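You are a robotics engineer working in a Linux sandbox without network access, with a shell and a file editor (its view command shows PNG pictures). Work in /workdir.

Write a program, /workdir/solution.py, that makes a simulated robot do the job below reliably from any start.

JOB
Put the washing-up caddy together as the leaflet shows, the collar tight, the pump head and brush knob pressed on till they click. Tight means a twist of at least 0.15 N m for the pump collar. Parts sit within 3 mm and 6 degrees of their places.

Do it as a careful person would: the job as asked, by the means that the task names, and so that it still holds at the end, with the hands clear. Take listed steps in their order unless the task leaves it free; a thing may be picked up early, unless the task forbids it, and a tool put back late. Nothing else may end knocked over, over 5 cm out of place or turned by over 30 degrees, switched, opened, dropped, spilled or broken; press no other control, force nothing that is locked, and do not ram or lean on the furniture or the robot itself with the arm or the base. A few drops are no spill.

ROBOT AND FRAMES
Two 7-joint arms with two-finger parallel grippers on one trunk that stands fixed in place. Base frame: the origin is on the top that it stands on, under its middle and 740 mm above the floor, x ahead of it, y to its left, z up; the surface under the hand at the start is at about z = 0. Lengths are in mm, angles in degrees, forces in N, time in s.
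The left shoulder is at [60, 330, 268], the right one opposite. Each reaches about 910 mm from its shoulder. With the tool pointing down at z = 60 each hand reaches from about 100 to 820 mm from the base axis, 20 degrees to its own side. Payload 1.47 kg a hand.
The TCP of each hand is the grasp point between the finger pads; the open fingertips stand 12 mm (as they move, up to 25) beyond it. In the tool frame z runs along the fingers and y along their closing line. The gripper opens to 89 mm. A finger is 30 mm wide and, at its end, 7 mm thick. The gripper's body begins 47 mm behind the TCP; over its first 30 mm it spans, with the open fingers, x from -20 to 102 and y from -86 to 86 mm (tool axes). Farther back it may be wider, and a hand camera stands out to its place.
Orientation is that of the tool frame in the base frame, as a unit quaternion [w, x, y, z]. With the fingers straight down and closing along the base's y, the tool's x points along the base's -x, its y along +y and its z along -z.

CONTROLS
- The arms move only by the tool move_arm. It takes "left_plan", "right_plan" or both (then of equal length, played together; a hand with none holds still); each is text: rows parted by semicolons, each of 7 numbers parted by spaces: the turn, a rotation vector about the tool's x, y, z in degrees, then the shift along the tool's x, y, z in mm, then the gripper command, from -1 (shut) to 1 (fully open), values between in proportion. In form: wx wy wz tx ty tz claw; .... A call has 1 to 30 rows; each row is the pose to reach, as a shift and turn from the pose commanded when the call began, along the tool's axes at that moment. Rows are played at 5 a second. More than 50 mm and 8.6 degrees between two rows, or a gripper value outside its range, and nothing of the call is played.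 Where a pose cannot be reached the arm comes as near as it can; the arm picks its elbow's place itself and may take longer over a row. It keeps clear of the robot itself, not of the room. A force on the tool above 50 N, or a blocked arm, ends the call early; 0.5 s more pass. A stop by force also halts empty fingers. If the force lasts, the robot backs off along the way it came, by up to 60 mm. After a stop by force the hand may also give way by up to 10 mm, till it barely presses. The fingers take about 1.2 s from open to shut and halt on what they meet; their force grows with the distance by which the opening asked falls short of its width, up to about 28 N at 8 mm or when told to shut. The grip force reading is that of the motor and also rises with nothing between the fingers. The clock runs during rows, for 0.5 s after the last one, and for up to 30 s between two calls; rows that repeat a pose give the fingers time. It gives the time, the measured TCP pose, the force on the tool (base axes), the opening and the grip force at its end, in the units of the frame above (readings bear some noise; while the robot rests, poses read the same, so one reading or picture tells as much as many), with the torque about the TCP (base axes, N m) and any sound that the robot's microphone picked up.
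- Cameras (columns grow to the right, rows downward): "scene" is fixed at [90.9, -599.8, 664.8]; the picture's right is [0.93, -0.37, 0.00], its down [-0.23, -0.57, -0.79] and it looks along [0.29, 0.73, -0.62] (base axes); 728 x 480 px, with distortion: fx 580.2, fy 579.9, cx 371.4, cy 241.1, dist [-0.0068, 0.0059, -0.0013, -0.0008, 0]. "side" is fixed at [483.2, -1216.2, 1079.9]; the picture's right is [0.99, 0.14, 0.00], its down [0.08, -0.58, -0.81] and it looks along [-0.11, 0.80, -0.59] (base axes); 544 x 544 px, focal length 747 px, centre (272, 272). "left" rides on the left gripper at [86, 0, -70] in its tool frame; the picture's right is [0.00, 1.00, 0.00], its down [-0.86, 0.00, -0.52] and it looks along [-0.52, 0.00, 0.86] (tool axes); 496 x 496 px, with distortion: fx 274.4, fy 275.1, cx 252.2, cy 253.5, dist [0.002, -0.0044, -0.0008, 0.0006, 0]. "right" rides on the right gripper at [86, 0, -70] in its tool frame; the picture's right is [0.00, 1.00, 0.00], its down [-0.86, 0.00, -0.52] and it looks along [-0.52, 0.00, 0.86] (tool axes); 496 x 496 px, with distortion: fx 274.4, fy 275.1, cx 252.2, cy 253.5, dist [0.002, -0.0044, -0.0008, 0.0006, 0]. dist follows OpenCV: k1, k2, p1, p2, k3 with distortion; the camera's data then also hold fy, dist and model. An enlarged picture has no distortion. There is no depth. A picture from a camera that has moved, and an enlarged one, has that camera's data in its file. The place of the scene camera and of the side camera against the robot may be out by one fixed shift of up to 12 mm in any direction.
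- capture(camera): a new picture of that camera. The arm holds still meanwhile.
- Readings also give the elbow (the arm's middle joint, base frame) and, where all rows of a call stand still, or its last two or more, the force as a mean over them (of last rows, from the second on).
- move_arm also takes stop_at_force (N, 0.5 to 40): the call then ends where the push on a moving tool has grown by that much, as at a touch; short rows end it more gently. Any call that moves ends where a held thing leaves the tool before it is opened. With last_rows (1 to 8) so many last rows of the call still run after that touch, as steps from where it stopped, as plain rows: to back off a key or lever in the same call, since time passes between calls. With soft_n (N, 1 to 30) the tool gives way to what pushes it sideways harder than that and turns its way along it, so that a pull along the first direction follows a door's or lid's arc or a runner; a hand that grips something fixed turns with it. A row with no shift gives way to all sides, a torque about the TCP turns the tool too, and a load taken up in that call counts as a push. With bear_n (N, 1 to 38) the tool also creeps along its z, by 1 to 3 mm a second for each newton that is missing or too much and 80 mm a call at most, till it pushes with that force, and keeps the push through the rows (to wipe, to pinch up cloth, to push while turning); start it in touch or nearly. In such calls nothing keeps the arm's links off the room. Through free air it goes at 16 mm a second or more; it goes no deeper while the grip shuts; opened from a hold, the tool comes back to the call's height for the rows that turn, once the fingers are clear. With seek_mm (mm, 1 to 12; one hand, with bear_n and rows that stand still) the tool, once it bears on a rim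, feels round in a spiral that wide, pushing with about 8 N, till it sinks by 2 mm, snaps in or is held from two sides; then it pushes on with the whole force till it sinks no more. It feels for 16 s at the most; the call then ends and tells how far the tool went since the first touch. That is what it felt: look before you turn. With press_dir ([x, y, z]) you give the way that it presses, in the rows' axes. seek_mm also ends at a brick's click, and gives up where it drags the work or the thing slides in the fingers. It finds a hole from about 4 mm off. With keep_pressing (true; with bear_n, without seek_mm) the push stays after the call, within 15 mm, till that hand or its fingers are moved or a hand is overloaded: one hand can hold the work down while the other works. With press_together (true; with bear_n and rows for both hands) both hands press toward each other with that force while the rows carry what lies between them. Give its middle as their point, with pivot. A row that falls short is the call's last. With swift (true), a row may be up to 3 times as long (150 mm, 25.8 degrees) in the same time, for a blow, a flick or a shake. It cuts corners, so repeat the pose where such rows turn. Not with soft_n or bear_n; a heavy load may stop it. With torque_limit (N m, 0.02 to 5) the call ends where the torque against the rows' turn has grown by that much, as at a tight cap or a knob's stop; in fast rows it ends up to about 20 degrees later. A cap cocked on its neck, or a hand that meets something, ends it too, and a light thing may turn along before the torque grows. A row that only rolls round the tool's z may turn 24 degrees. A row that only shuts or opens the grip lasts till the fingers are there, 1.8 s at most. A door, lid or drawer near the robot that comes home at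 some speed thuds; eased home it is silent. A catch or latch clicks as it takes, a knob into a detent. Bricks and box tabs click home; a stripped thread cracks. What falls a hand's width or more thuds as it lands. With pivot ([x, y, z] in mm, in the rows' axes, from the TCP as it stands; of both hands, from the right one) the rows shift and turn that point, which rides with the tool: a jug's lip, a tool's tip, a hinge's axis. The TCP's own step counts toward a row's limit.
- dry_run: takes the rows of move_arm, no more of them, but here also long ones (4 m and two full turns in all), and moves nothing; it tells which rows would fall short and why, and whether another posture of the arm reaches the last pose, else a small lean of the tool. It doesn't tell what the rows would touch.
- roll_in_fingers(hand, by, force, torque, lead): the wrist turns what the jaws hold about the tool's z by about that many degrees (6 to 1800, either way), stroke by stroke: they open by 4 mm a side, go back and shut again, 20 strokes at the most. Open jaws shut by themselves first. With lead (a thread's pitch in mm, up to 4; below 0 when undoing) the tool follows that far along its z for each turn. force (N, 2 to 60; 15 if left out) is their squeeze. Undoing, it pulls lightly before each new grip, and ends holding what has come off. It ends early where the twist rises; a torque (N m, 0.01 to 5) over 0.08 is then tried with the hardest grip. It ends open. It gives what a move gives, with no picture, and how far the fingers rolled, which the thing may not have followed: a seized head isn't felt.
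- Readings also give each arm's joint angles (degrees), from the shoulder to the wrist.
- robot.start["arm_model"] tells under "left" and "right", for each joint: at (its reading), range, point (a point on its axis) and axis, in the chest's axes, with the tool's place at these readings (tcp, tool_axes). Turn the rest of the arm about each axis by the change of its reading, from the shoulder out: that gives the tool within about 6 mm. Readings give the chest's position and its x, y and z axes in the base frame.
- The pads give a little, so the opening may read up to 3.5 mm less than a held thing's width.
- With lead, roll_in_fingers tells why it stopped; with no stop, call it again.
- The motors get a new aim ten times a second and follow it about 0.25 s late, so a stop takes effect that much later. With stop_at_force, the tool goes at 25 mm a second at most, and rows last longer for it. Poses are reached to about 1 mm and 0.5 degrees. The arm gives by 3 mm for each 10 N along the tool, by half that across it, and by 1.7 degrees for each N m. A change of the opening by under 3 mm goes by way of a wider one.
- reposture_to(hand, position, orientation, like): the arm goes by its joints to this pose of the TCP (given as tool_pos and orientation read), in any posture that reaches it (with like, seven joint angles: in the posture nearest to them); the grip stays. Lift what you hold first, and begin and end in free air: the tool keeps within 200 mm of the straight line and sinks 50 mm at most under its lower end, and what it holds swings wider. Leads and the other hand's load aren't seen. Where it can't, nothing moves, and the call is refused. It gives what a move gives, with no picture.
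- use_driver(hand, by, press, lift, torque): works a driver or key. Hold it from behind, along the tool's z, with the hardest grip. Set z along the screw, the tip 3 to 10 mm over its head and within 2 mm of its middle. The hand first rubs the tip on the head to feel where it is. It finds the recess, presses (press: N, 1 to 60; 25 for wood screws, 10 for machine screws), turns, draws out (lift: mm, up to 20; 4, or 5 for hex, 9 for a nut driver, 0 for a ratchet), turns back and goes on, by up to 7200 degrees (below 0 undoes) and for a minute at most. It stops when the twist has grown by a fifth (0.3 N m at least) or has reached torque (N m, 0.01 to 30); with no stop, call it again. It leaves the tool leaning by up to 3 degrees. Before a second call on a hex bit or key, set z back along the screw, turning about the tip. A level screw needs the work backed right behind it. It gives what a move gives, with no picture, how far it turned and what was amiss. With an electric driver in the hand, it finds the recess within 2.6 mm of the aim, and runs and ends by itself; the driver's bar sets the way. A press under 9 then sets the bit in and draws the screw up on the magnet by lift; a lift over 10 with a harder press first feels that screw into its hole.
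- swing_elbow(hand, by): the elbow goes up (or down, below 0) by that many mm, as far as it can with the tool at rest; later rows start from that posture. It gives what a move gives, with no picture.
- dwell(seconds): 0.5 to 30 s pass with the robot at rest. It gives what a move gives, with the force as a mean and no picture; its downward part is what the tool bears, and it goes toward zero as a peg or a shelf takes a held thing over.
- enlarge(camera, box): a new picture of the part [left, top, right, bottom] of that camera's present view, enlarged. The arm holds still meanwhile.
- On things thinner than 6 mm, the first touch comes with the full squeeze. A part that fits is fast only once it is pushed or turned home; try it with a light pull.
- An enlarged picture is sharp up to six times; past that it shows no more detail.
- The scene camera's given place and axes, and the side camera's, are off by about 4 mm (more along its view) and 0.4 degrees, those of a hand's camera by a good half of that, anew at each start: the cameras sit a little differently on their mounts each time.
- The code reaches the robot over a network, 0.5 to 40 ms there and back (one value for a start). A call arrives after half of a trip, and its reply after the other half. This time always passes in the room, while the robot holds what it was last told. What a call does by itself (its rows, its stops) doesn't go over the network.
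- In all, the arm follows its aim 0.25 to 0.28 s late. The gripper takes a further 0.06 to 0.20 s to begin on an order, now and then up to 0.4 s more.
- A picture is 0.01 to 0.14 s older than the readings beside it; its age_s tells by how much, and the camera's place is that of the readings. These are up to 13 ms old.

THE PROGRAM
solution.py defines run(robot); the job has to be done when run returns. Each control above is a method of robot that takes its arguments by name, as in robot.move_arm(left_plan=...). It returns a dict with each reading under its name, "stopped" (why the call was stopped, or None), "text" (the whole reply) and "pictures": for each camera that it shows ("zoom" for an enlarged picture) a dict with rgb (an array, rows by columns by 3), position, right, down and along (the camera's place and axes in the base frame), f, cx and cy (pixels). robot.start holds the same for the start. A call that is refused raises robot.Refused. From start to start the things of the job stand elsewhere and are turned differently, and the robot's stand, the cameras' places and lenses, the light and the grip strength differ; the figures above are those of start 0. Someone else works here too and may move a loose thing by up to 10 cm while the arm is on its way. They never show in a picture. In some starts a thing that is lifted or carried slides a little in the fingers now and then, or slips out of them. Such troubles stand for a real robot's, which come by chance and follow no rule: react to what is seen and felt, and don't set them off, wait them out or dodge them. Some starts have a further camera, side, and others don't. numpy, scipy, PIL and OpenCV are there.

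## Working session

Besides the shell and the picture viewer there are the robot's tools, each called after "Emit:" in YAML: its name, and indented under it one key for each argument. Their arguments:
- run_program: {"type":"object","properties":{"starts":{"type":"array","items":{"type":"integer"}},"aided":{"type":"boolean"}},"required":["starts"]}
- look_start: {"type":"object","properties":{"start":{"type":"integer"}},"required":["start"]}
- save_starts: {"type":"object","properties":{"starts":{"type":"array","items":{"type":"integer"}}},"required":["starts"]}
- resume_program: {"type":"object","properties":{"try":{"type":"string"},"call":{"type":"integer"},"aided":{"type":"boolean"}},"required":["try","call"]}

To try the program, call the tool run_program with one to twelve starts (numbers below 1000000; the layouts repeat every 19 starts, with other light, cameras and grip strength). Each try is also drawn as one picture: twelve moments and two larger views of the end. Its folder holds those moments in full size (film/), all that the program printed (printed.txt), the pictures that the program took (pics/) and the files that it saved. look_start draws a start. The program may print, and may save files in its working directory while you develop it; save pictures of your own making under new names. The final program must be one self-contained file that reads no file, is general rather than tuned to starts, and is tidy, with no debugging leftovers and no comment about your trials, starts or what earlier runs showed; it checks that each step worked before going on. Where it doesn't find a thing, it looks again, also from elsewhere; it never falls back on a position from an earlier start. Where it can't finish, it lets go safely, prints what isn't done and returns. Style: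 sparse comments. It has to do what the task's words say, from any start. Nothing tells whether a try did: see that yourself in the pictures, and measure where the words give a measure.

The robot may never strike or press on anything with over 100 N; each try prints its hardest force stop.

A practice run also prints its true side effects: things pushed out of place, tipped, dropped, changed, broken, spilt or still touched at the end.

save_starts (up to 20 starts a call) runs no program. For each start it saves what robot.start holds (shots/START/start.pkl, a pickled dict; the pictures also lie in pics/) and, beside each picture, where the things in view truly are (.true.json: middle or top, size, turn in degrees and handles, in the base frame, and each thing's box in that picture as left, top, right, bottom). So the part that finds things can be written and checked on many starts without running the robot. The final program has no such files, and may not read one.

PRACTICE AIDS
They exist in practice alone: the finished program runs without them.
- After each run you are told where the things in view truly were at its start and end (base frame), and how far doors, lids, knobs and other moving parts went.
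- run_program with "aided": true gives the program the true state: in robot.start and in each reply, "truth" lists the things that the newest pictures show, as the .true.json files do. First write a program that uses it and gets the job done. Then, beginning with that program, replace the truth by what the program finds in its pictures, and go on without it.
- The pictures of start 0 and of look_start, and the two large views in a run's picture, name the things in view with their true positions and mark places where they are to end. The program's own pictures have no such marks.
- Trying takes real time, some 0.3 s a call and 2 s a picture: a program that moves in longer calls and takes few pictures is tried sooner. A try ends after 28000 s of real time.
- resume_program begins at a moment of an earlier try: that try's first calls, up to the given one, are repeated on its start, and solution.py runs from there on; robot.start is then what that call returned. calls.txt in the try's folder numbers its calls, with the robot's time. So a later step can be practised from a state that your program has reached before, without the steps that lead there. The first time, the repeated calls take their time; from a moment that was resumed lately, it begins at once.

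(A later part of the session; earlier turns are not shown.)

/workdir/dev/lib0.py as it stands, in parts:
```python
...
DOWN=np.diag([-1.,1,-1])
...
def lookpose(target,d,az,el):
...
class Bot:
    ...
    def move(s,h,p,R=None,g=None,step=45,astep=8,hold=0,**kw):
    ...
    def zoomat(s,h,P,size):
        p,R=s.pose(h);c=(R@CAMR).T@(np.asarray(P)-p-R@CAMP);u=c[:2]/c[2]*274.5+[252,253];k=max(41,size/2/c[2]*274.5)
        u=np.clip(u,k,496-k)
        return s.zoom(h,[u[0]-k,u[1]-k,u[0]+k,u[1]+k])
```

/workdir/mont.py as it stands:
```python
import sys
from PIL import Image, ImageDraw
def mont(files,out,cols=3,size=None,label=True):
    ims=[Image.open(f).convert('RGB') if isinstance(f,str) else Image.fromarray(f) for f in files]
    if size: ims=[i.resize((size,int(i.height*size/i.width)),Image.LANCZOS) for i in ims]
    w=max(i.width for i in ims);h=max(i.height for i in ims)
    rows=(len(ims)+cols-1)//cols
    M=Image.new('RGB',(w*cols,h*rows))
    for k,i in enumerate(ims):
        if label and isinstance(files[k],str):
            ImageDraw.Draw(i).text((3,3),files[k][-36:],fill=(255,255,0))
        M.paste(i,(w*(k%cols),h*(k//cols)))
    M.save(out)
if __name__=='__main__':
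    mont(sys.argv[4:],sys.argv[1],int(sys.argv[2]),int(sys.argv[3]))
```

Emit:
run_program:
  starts: [1]
  aided: true

```text
start 1: the program ran to its end; ended at 9 s after 19 calls; force stops 0; side effects: none; picture: runs/004_start1/film.png
truly, at the start (base frame, mm): caddy base middle [217.0, -26.0, 18.0], turned -170.0 degrees; square soap bottle middle [338.0, 326.0, 62.0], turned -179.0 degrees; soap pump middle [360.0, 230.0, 74.0], turned -90.0 degrees; sponge grate middle [236.0, -219.0, 40.0], turned -86.0 degrees; brush head middle [313.0, -174.0, 44.0], turned -86.0 degrees; cloth rail middle [381.0, -209.0, 67.0], turned 4.0 degrees; pump collar middle [253.0, 193.0, 23.0], turned 91.0 degrees; pump head middle [307.0, 268.0, 26.0], turned 172.0 degrees; brush knob middle [319.0, -253.0, 43.0], turned -86.0 degrees; rail packing middle [301.0, -214.0, 12.0], turned -86.0 degrees; leaflet middle [548.0, 72.0, 133.0], turned -94.0 degrees; yellow baby t-shirt middle [373.0, -429.0, 23.0], its own corners (two of the hem, then the upper outer ends) [[429.0, -478.0, 35.0], [277.0, -480.0, 2.0], [359.0, -334.0, 1.0], [448.0, -461.0, 27.0]], the middle of its top edge [440.0, -475.0, 2.0], 25% lying open; pump packing middle [305.0, 270.0, 24.0], turned -90.0 degrees
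truly, at the end (base frame, mm): caddy base middle [217.0, -26.0, 18.0], turned -170.0 degrees; square soap bottle middle [338.0, 326.0, 62.0], turned -179.0 degrees; soap pump middle [360.0, 230.0, 74.0], turned -90.0 degrees; sponge grate middle [236.0, -219.0, 40.0], turned -86.0 degrees; brush head middle [313.0, -174.0, 44.0], turned -86.0 degrees; cloth rail middle [381.0, -209.0, 67.0], turned 4.0 degrees; pump collar middle [253.0, 193.0, 23.0], turned 91.0 degrees; pump head middle [307.0, 268.0, 26.0], turned 172.0 degrees; brush knob middle [319.0, -253.0, 43.0], turned -86.0 degrees; rail packing middle [301.0, -214.0, 12.0], turned -86.0 degrees; leaflet middle [548.0, 72.0, 133.0], turned -94.0 degrees; pump packing middle [305.0, 270.0, 24.0], turned -90.0 degrees; yellow baby t-shirt middle [373.0, -429.0, 23.0], its own corners (two of the hem, then the upper outer ends) [[429.0, -478.0, 35.0], [277.0, -480.0, 2.0], [359.0, -334.0, 1.0], [448.0, -461.0, 27.0]], the middle of its top edge [440.0, -475.0, 2.0], 25% lying open
right err [-2.1 -0.9  0.7] 0.32 None [55.6, -63.4, -33.5, 123.6, -32.0, 111.7, -154.0] [0.7, 1.1, 0.5] 88.6 []
time_s: 1.8
left_tool_pos: [378.0, 102.3, 353.8]
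left_orientation: [0.0, 0.0, 1.0, 0.0]
left_force: [0.2, -0.3, -0.3]
left_torque: [0.0, 0.04, -0.02]
left_width: 89.1
left_finger_force: 0.1
left_joint angles: [46.3, -17.0, -9.0, 113.5, -2.6, 83.3, -141.9]
left_elbow: [37.4, 362.1, 561.0]
right_tool_pos: [297.9, -420.9, 380.7]
right_orientation: [0.002, 0.0, 1.0, 0.002]
right_force: [0.7, 1.1, 0.5]
right_torque: [0.01, 0.02, 0.0]
right_width: 88.6
right_finger_force: 0.1
right_joint angles: [55.6, -63.4, -33.5, 123.6, -32.0, 111.7, -154.0]
right_elbow: [-54.2, -543.8, 434.7]
right joints allow a turn about the tool's z of: [360.0, -70.0]
chest position: [0.1, 0.1, 267.9]
chest axes: [[1.0, -0.0001, 0.0], [0.0001, 1.0, 0.0], [0.0, 0.0, 1.0]]
left err [-0.4  0.3 -1.1] 0.26 None [42.0, -55.1, -29.1, 125.9, -24.1, 104.1, -161.8] [-0.4, 0.6, 0.6] 89.1 []
[388.77489387  83.13410405 315.94582117] [[-8.08382738e-01  6.97564737e-02  5.84509524e-01]
 [ 5.65276277e-02  9.97564050e-01 -4.08728876e-02]
 [-5.85936837e-01  3.03890879e-17 -8.10356726e-01]]
left err [ 2.3 -3.6  1. ] 0.37 None [46.5, -32.0, 0.3, 142.6, -33.1, 46.8, -119.0] [-0.2, 0.0, 0.3] 89.1 []
left err [-0.1  4.4 -1.5] 0.58 None [53.1, -37.4, -12.4, 137.3, -7.9, 79.2, -135.7] [-0.9, -0.1, 0.7] 89.1 []
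left err [-4.1 -1.4  2.3] 0.42 None [60.5, -3.4, -10.2, 124.7, 17.1, 69.3, -126.9] [-0.1, -0.7, -0.9] 89.1 []
```

```bash
cd /workdir; ls runs/004_start1/pics/*.png; python3 mont.py v/a.png 3 0 $(ls runs/004_start1/pics/*zoom.png | head -9);  python3 mont.py v/b.png 3 660 runs/004_start1/pics/00[1-9]_left.png $(ls runs/004_start1/pics/*zoom.png | tail -4); cat runs/004_start1/calls.txt
```

```text
runs/004_start1/pics/000_left.png
runs/004_start1/pics/000_right.png
runs/004_start1/pics/000_scene.png
runs/004_start1/pics/000_side.png
runs/004_start1/pics/005_left.png
runs/004_start1/pics/006_zoom.png
runs/004_start1/pics/007_zoom.png
runs/004_start1/pics/008_zoom.png
runs/004_start1/pics/009_zoom.png
runs/004_start1/pics/010_zoom.png
runs/004_start1/pics/011_zoom.png
runs/004_start1/pics/012_zoom.png
runs/004_start1/pics/013_zoom.png
runs/004_start1/pics/014_zoom.png
runs/004_start1/pics/017_zoom.png
runs/004_start1/pics/018_zoom.png
runs/004_start1/pics/019_zoom.png
runs/004_start1/pics/020_zoom.png
1 1.8 s move_arm
2 3.8 s move_arm
3 5.9 s move_arm
4 5.9 s capture
5 6.0 s enlarge
6 6.0 s enlarge
7 6.0 s enlarge
8 6.0 s enlarge
9 6.0 s enlarge
10 6.0 s enlarge
11 6.0 s enlarge
12 6.1 s enlarge
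13 6.1 s enlarge
14 7.6 s move_arm
15 9.3 s move_arm
16 9.3 s enlarge
17 9.3 s enlarge
18 9.3 s enlarge
19 9.3 s enlarge
```

View /workdir/v/a.png

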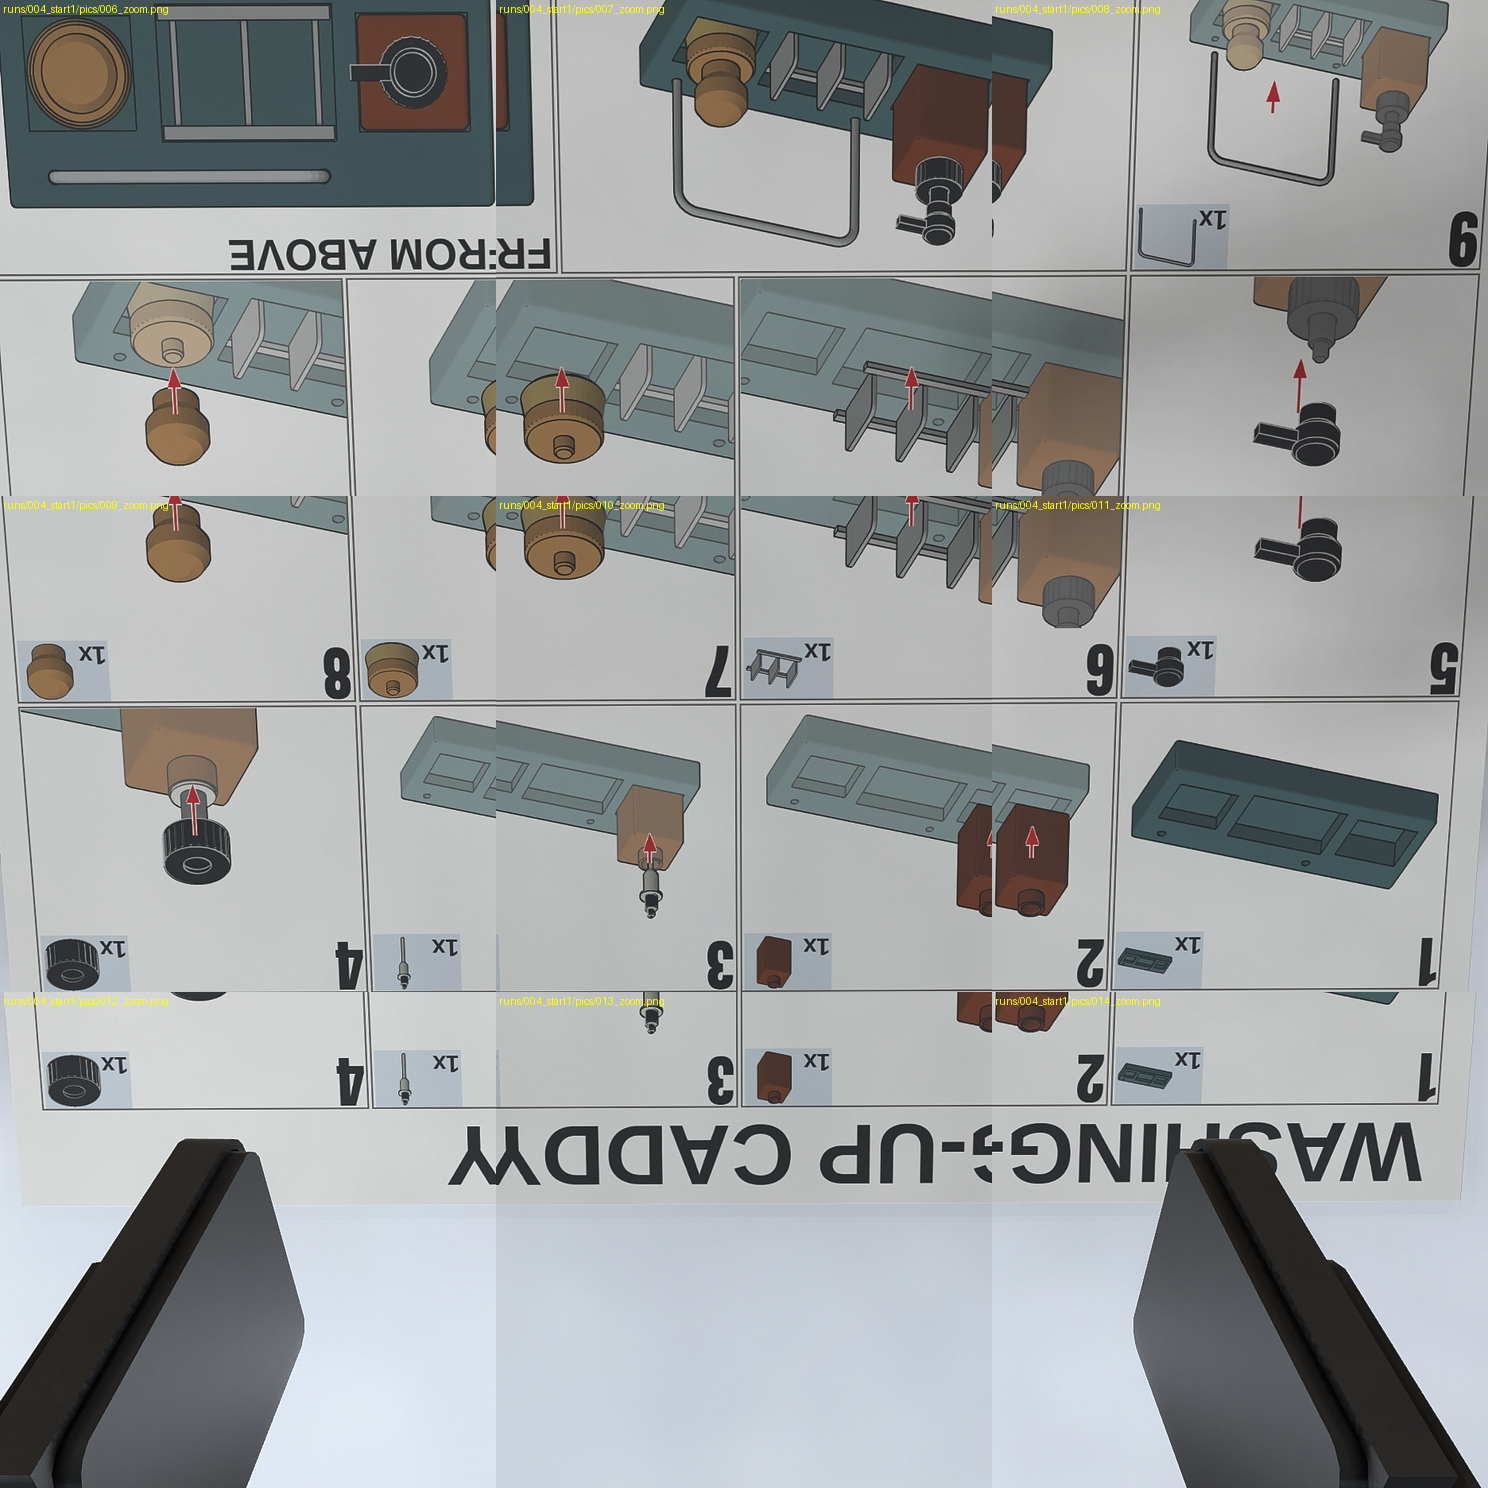

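View /workdir/v/b.png

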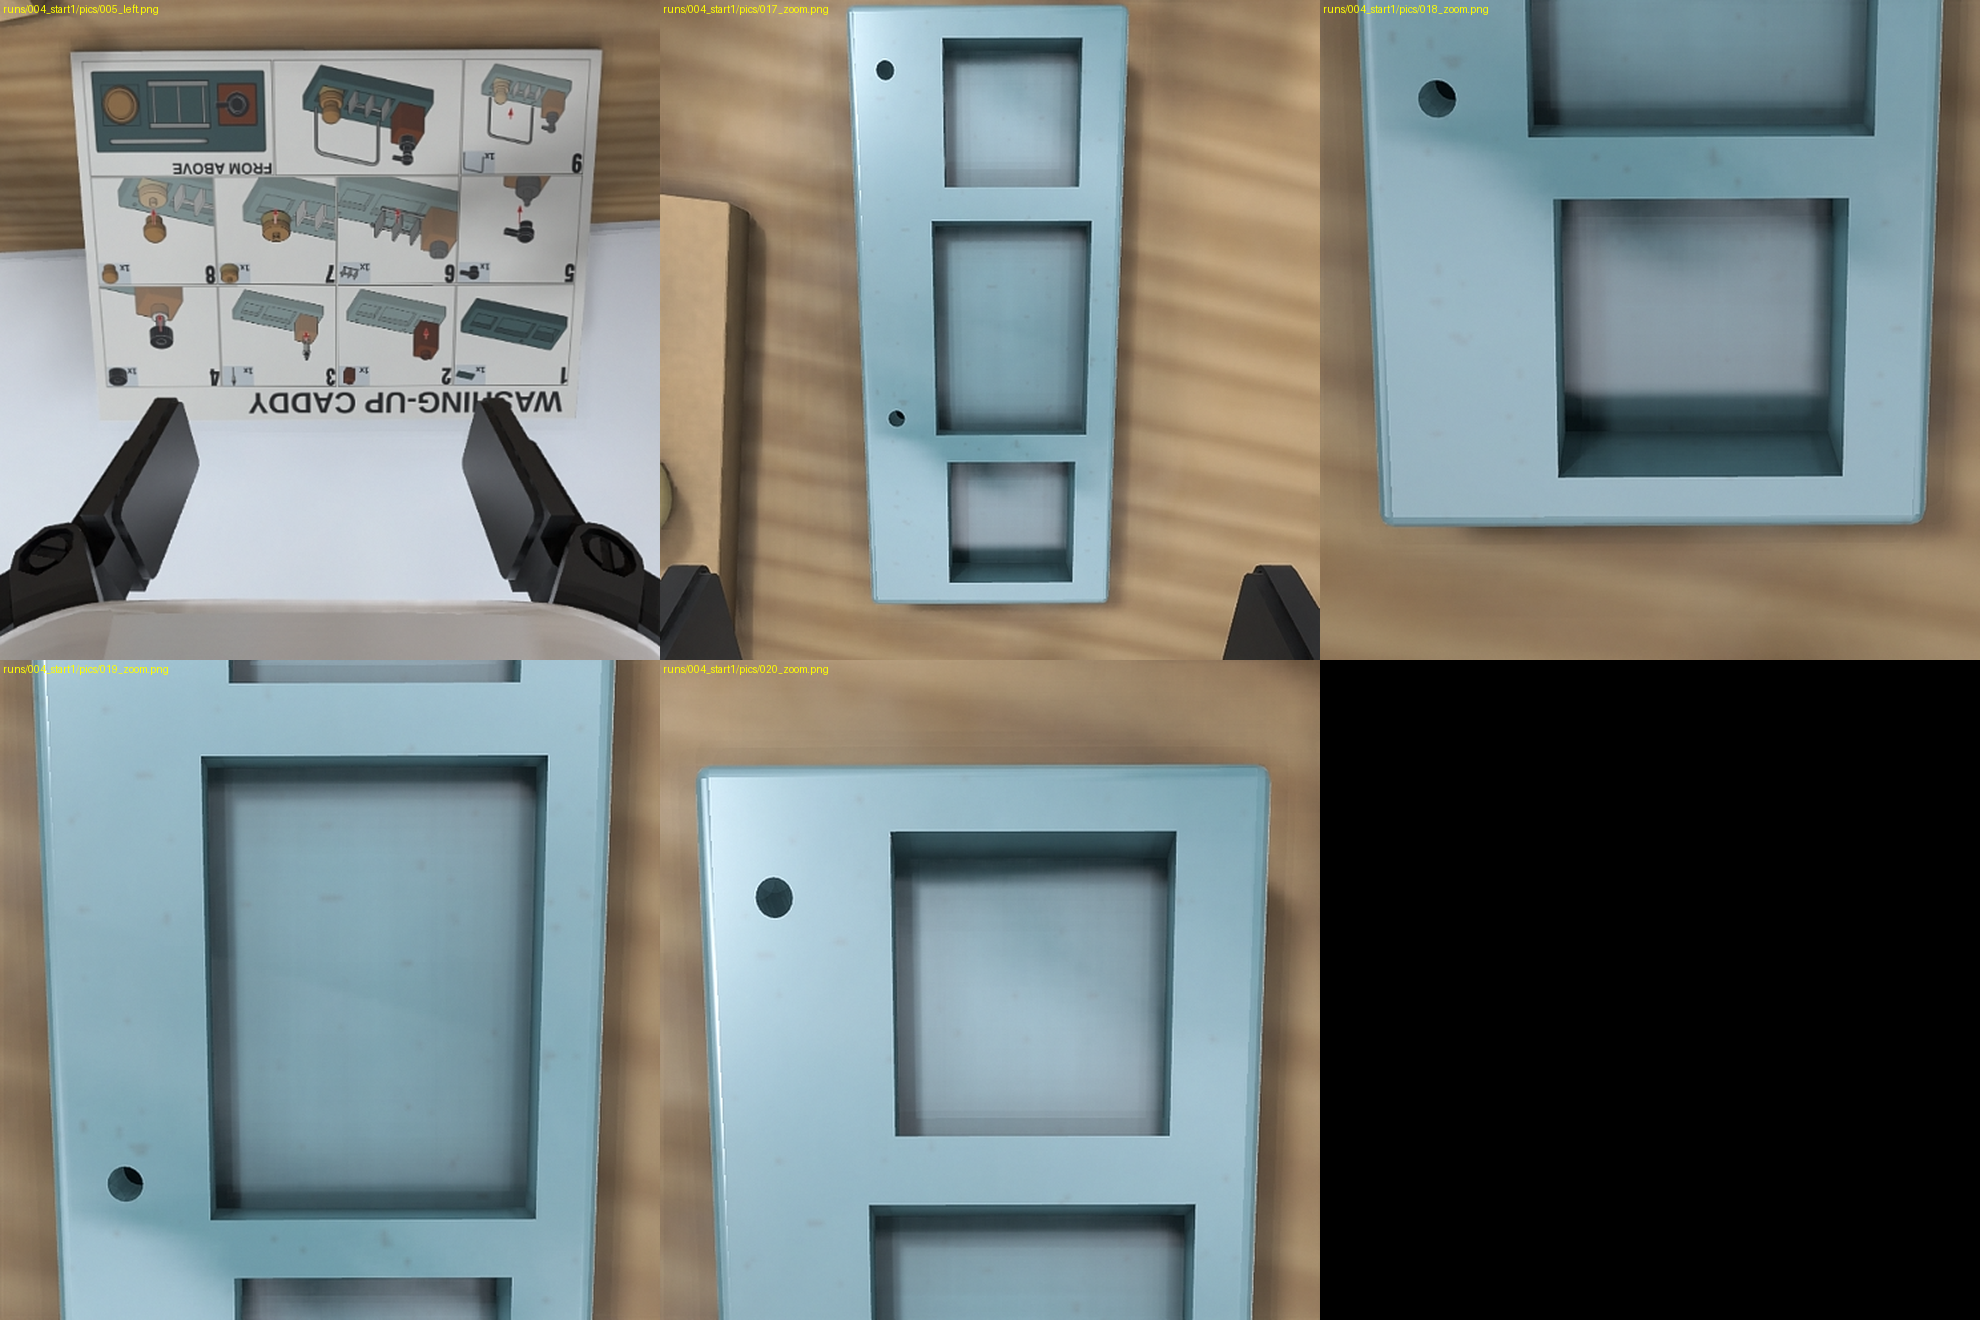

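```bash
cd /workdir; cat dev/lib0.py - > solution.py <<'E'
def run(robot):
    b=Bot(robot)
    T=b.truth
    C=lambda n:np.array(T[n]['centre'])
    def look(h,c,d,az,el,size):
        p,R=lookpose(c,d,az,el); b.move(h,p,R); b.zoomat(h,c,size)
    b.move('right',[300,-330,380])
    look('left',C('soap pump'),240,10,40,130)
    b.zoomat('left',C('soap pump')+[0,0,30],60)
    b.zoomat('left',C('pump collar'),45)
    b.zoomat('left',C('pump head'),55)
    b.zoomat('left',C('square soap bottle'),130)
    b.zoomat('left',C('square soap bottle')+[0,0,40],60)
    look('left',C('pump collar'),210,10,85,45)
    b.zoomat('left',C('pump head'),55)
    b.zoomat('left',C('soap pump')+[0,0,30],60)
    b.move('left',[300,330,380],DOWN)
    look('right',C('brush head'),200,30,35,70)
    b.zoomat('right',C('brush knob'),60)
    b.zoomat('right',C('cloth rail'),190)
    look('right',C('sponge grate'),200,30,45,110)
    look('right',C('sponge grate'),220,4,89,110)
    b.zoomat('right',C('brush head'),70)
E
```

```text
(no output)
```

Emit:
run_program:
  starts: [1]
  aided: true

```text
start 1: the program ran to its end; ended at 11 s after 22 calls; force stops 0; side effects: none; picture: runs/005_start1/film.png
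truly, at the start (base frame, mm): caddy base middle [217.0, -26.0, 18.0], turned -170.0 degrees; square soap bottle middle [338.0, 326.0, 62.0], turned -179.0 degrees; soap pump middle [360.0, 230.0, 74.0], turned -90.0 degrees; sponge grate middle [236.0, -219.0, 40.0], turned -86.0 degrees; brush head middle [313.0, -174.0, 44.0], turned -86.0 degrees; cloth rail middle [381.0, -209.0, 67.0], turned 4.0 degrees; pump collar middle [253.0, 193.0, 23.0], turned 91.0 degrees; pump head middle [307.0, 268.0, 26.0], turned 172.0 degrees; brush knob middle [319.0, -253.0, 43.0], turned -86.0 degrees; rail packing middle [301.0, -214.0, 12.0], turned -86.0 degrees; leaflet middle [548.0, 72.0, 133.0], turned -94.0 degrees; yellow baby t-shirt middle [373.0, -429.0, 23.0], its own corners (two of the hem, then the upper outer ends) [[429.0, -478.0, 35.0], [277.0, -480.0, 2.0], [359.0, -334.0, 1.0], [448.0, -461.0, 27.0]], the middle of its top edge [440.0, -475.0, 2.0], 25% lying open; pump packing middle [305.0, 270.0, 24.0], turned -90.0 degrees
truly, at the end (base frame, mm): caddy base middle [217.0, -26.0, 18.0], turned -170.0 degrees; square soap bottle middle [338.0, 326.0, 62.0], turned -179.0 degrees; soap pump middle [360.0, 230.0, 74.0], turned -90.0 degrees; sponge grate middle [236.0, -219.0, 40.0], turned -86.0 degrees; brush head middle [313.0, -174.0, 44.0], turned -86.0 degrees; cloth rail middle [381.0, -209.0, 67.0], turned 4.0 degrees; pump collar middle [253.0, 193.0, 23.0], turned 91.0 degrees; pump head middle [307.0, 268.0, 26.0], turned 172.0 degrees; brush knob middle [319.0, -253.0, 43.0], turned -86.0 degrees; rail packing middle [301.0, -214.0, 12.0], turned -86.0 degrees; yellow baby t-shirt middle [373.0, -429.0, 23.0], its own corners (two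 of the hem, then the upper outer ends) [[429.0, -478.0, 35.0], [277.0, -480.0, 2.0], [359.0, -334.0, 1.0], [448.0, -461.0, 27.0]], the middle of its top edge [440.0, -475.0, 2.0], 25% lying open; pump packing middle [305.0, 270.0, 24.0], turned -90.0 degrees; leaflet middle [548.0, 72.0, 133.0], turned -94.0 degrees; red baby t-shirt middle [373.0, 517.0, 20.0], its own corners (two of the hem, then the upper outer ends) [[329.0, 538.0, 1.0], [361.0, 534.0, 2.0], [311.0, 547.0, 3.0], [403.0, 463.0, 1.0]], the middle of its top edge [380.0, 586.0, 2.0], 28% lying open
right err [ 0.3  1.6 -0.1] 0.41 None [61.5, -58.1, -28.6, 126.6, -25.1, 106.1, -142.2] [0.5, 1.0, 0.5] 88.6 []
left err [-1.6 -0.  -1.5] 0.16 None [40.5, -70.3, 6.4, 174.8, -22.0, 58.0, -117.4] [-0.5, 0.7, 0.5] 89.1 []
left err [ 1.6 -1.3  1.4] 0.35 None [47.5, -24.4, -24.5, 151.9, -1.8, 62.4, -143.0] [-0.7, -0.7, 0.6] 89.1 []
left err [-0.3  2.7 -0.2] 0.47 None [40.0, -50.8, -21.2, 128.0, -16.5, 99.9, -156.7] [-0.3, -0.6, 0.3] 89.1 []
right err [  3.  -21.1  37.8] 6.97 None [74.1, -115.4, -40.9, 180.9, -62.4, 92.8, -136.0] [0.7, -0.4, 0.6] 88.6 []
right err [61.1 13.8 33.5] 6.32 None [73.8, -115.9, -40.5, 181.3, -61.9, 93.0, -136.1] [0.2, 0.0, -0.2] 88.6 []
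right err [ 2.3  0.2 -1.7] 0.43 None [101.2, -66.4, -66.3, 143.9, -40.8, 92.1, -116.4] [-0.5, 0.8, -0.5] 88.6 []
```

```bash
cd /workdir; python3 mont.py v/a.png 4 0 runs/005_start1/pics/*zoom.png
```

```text
(no output)
```

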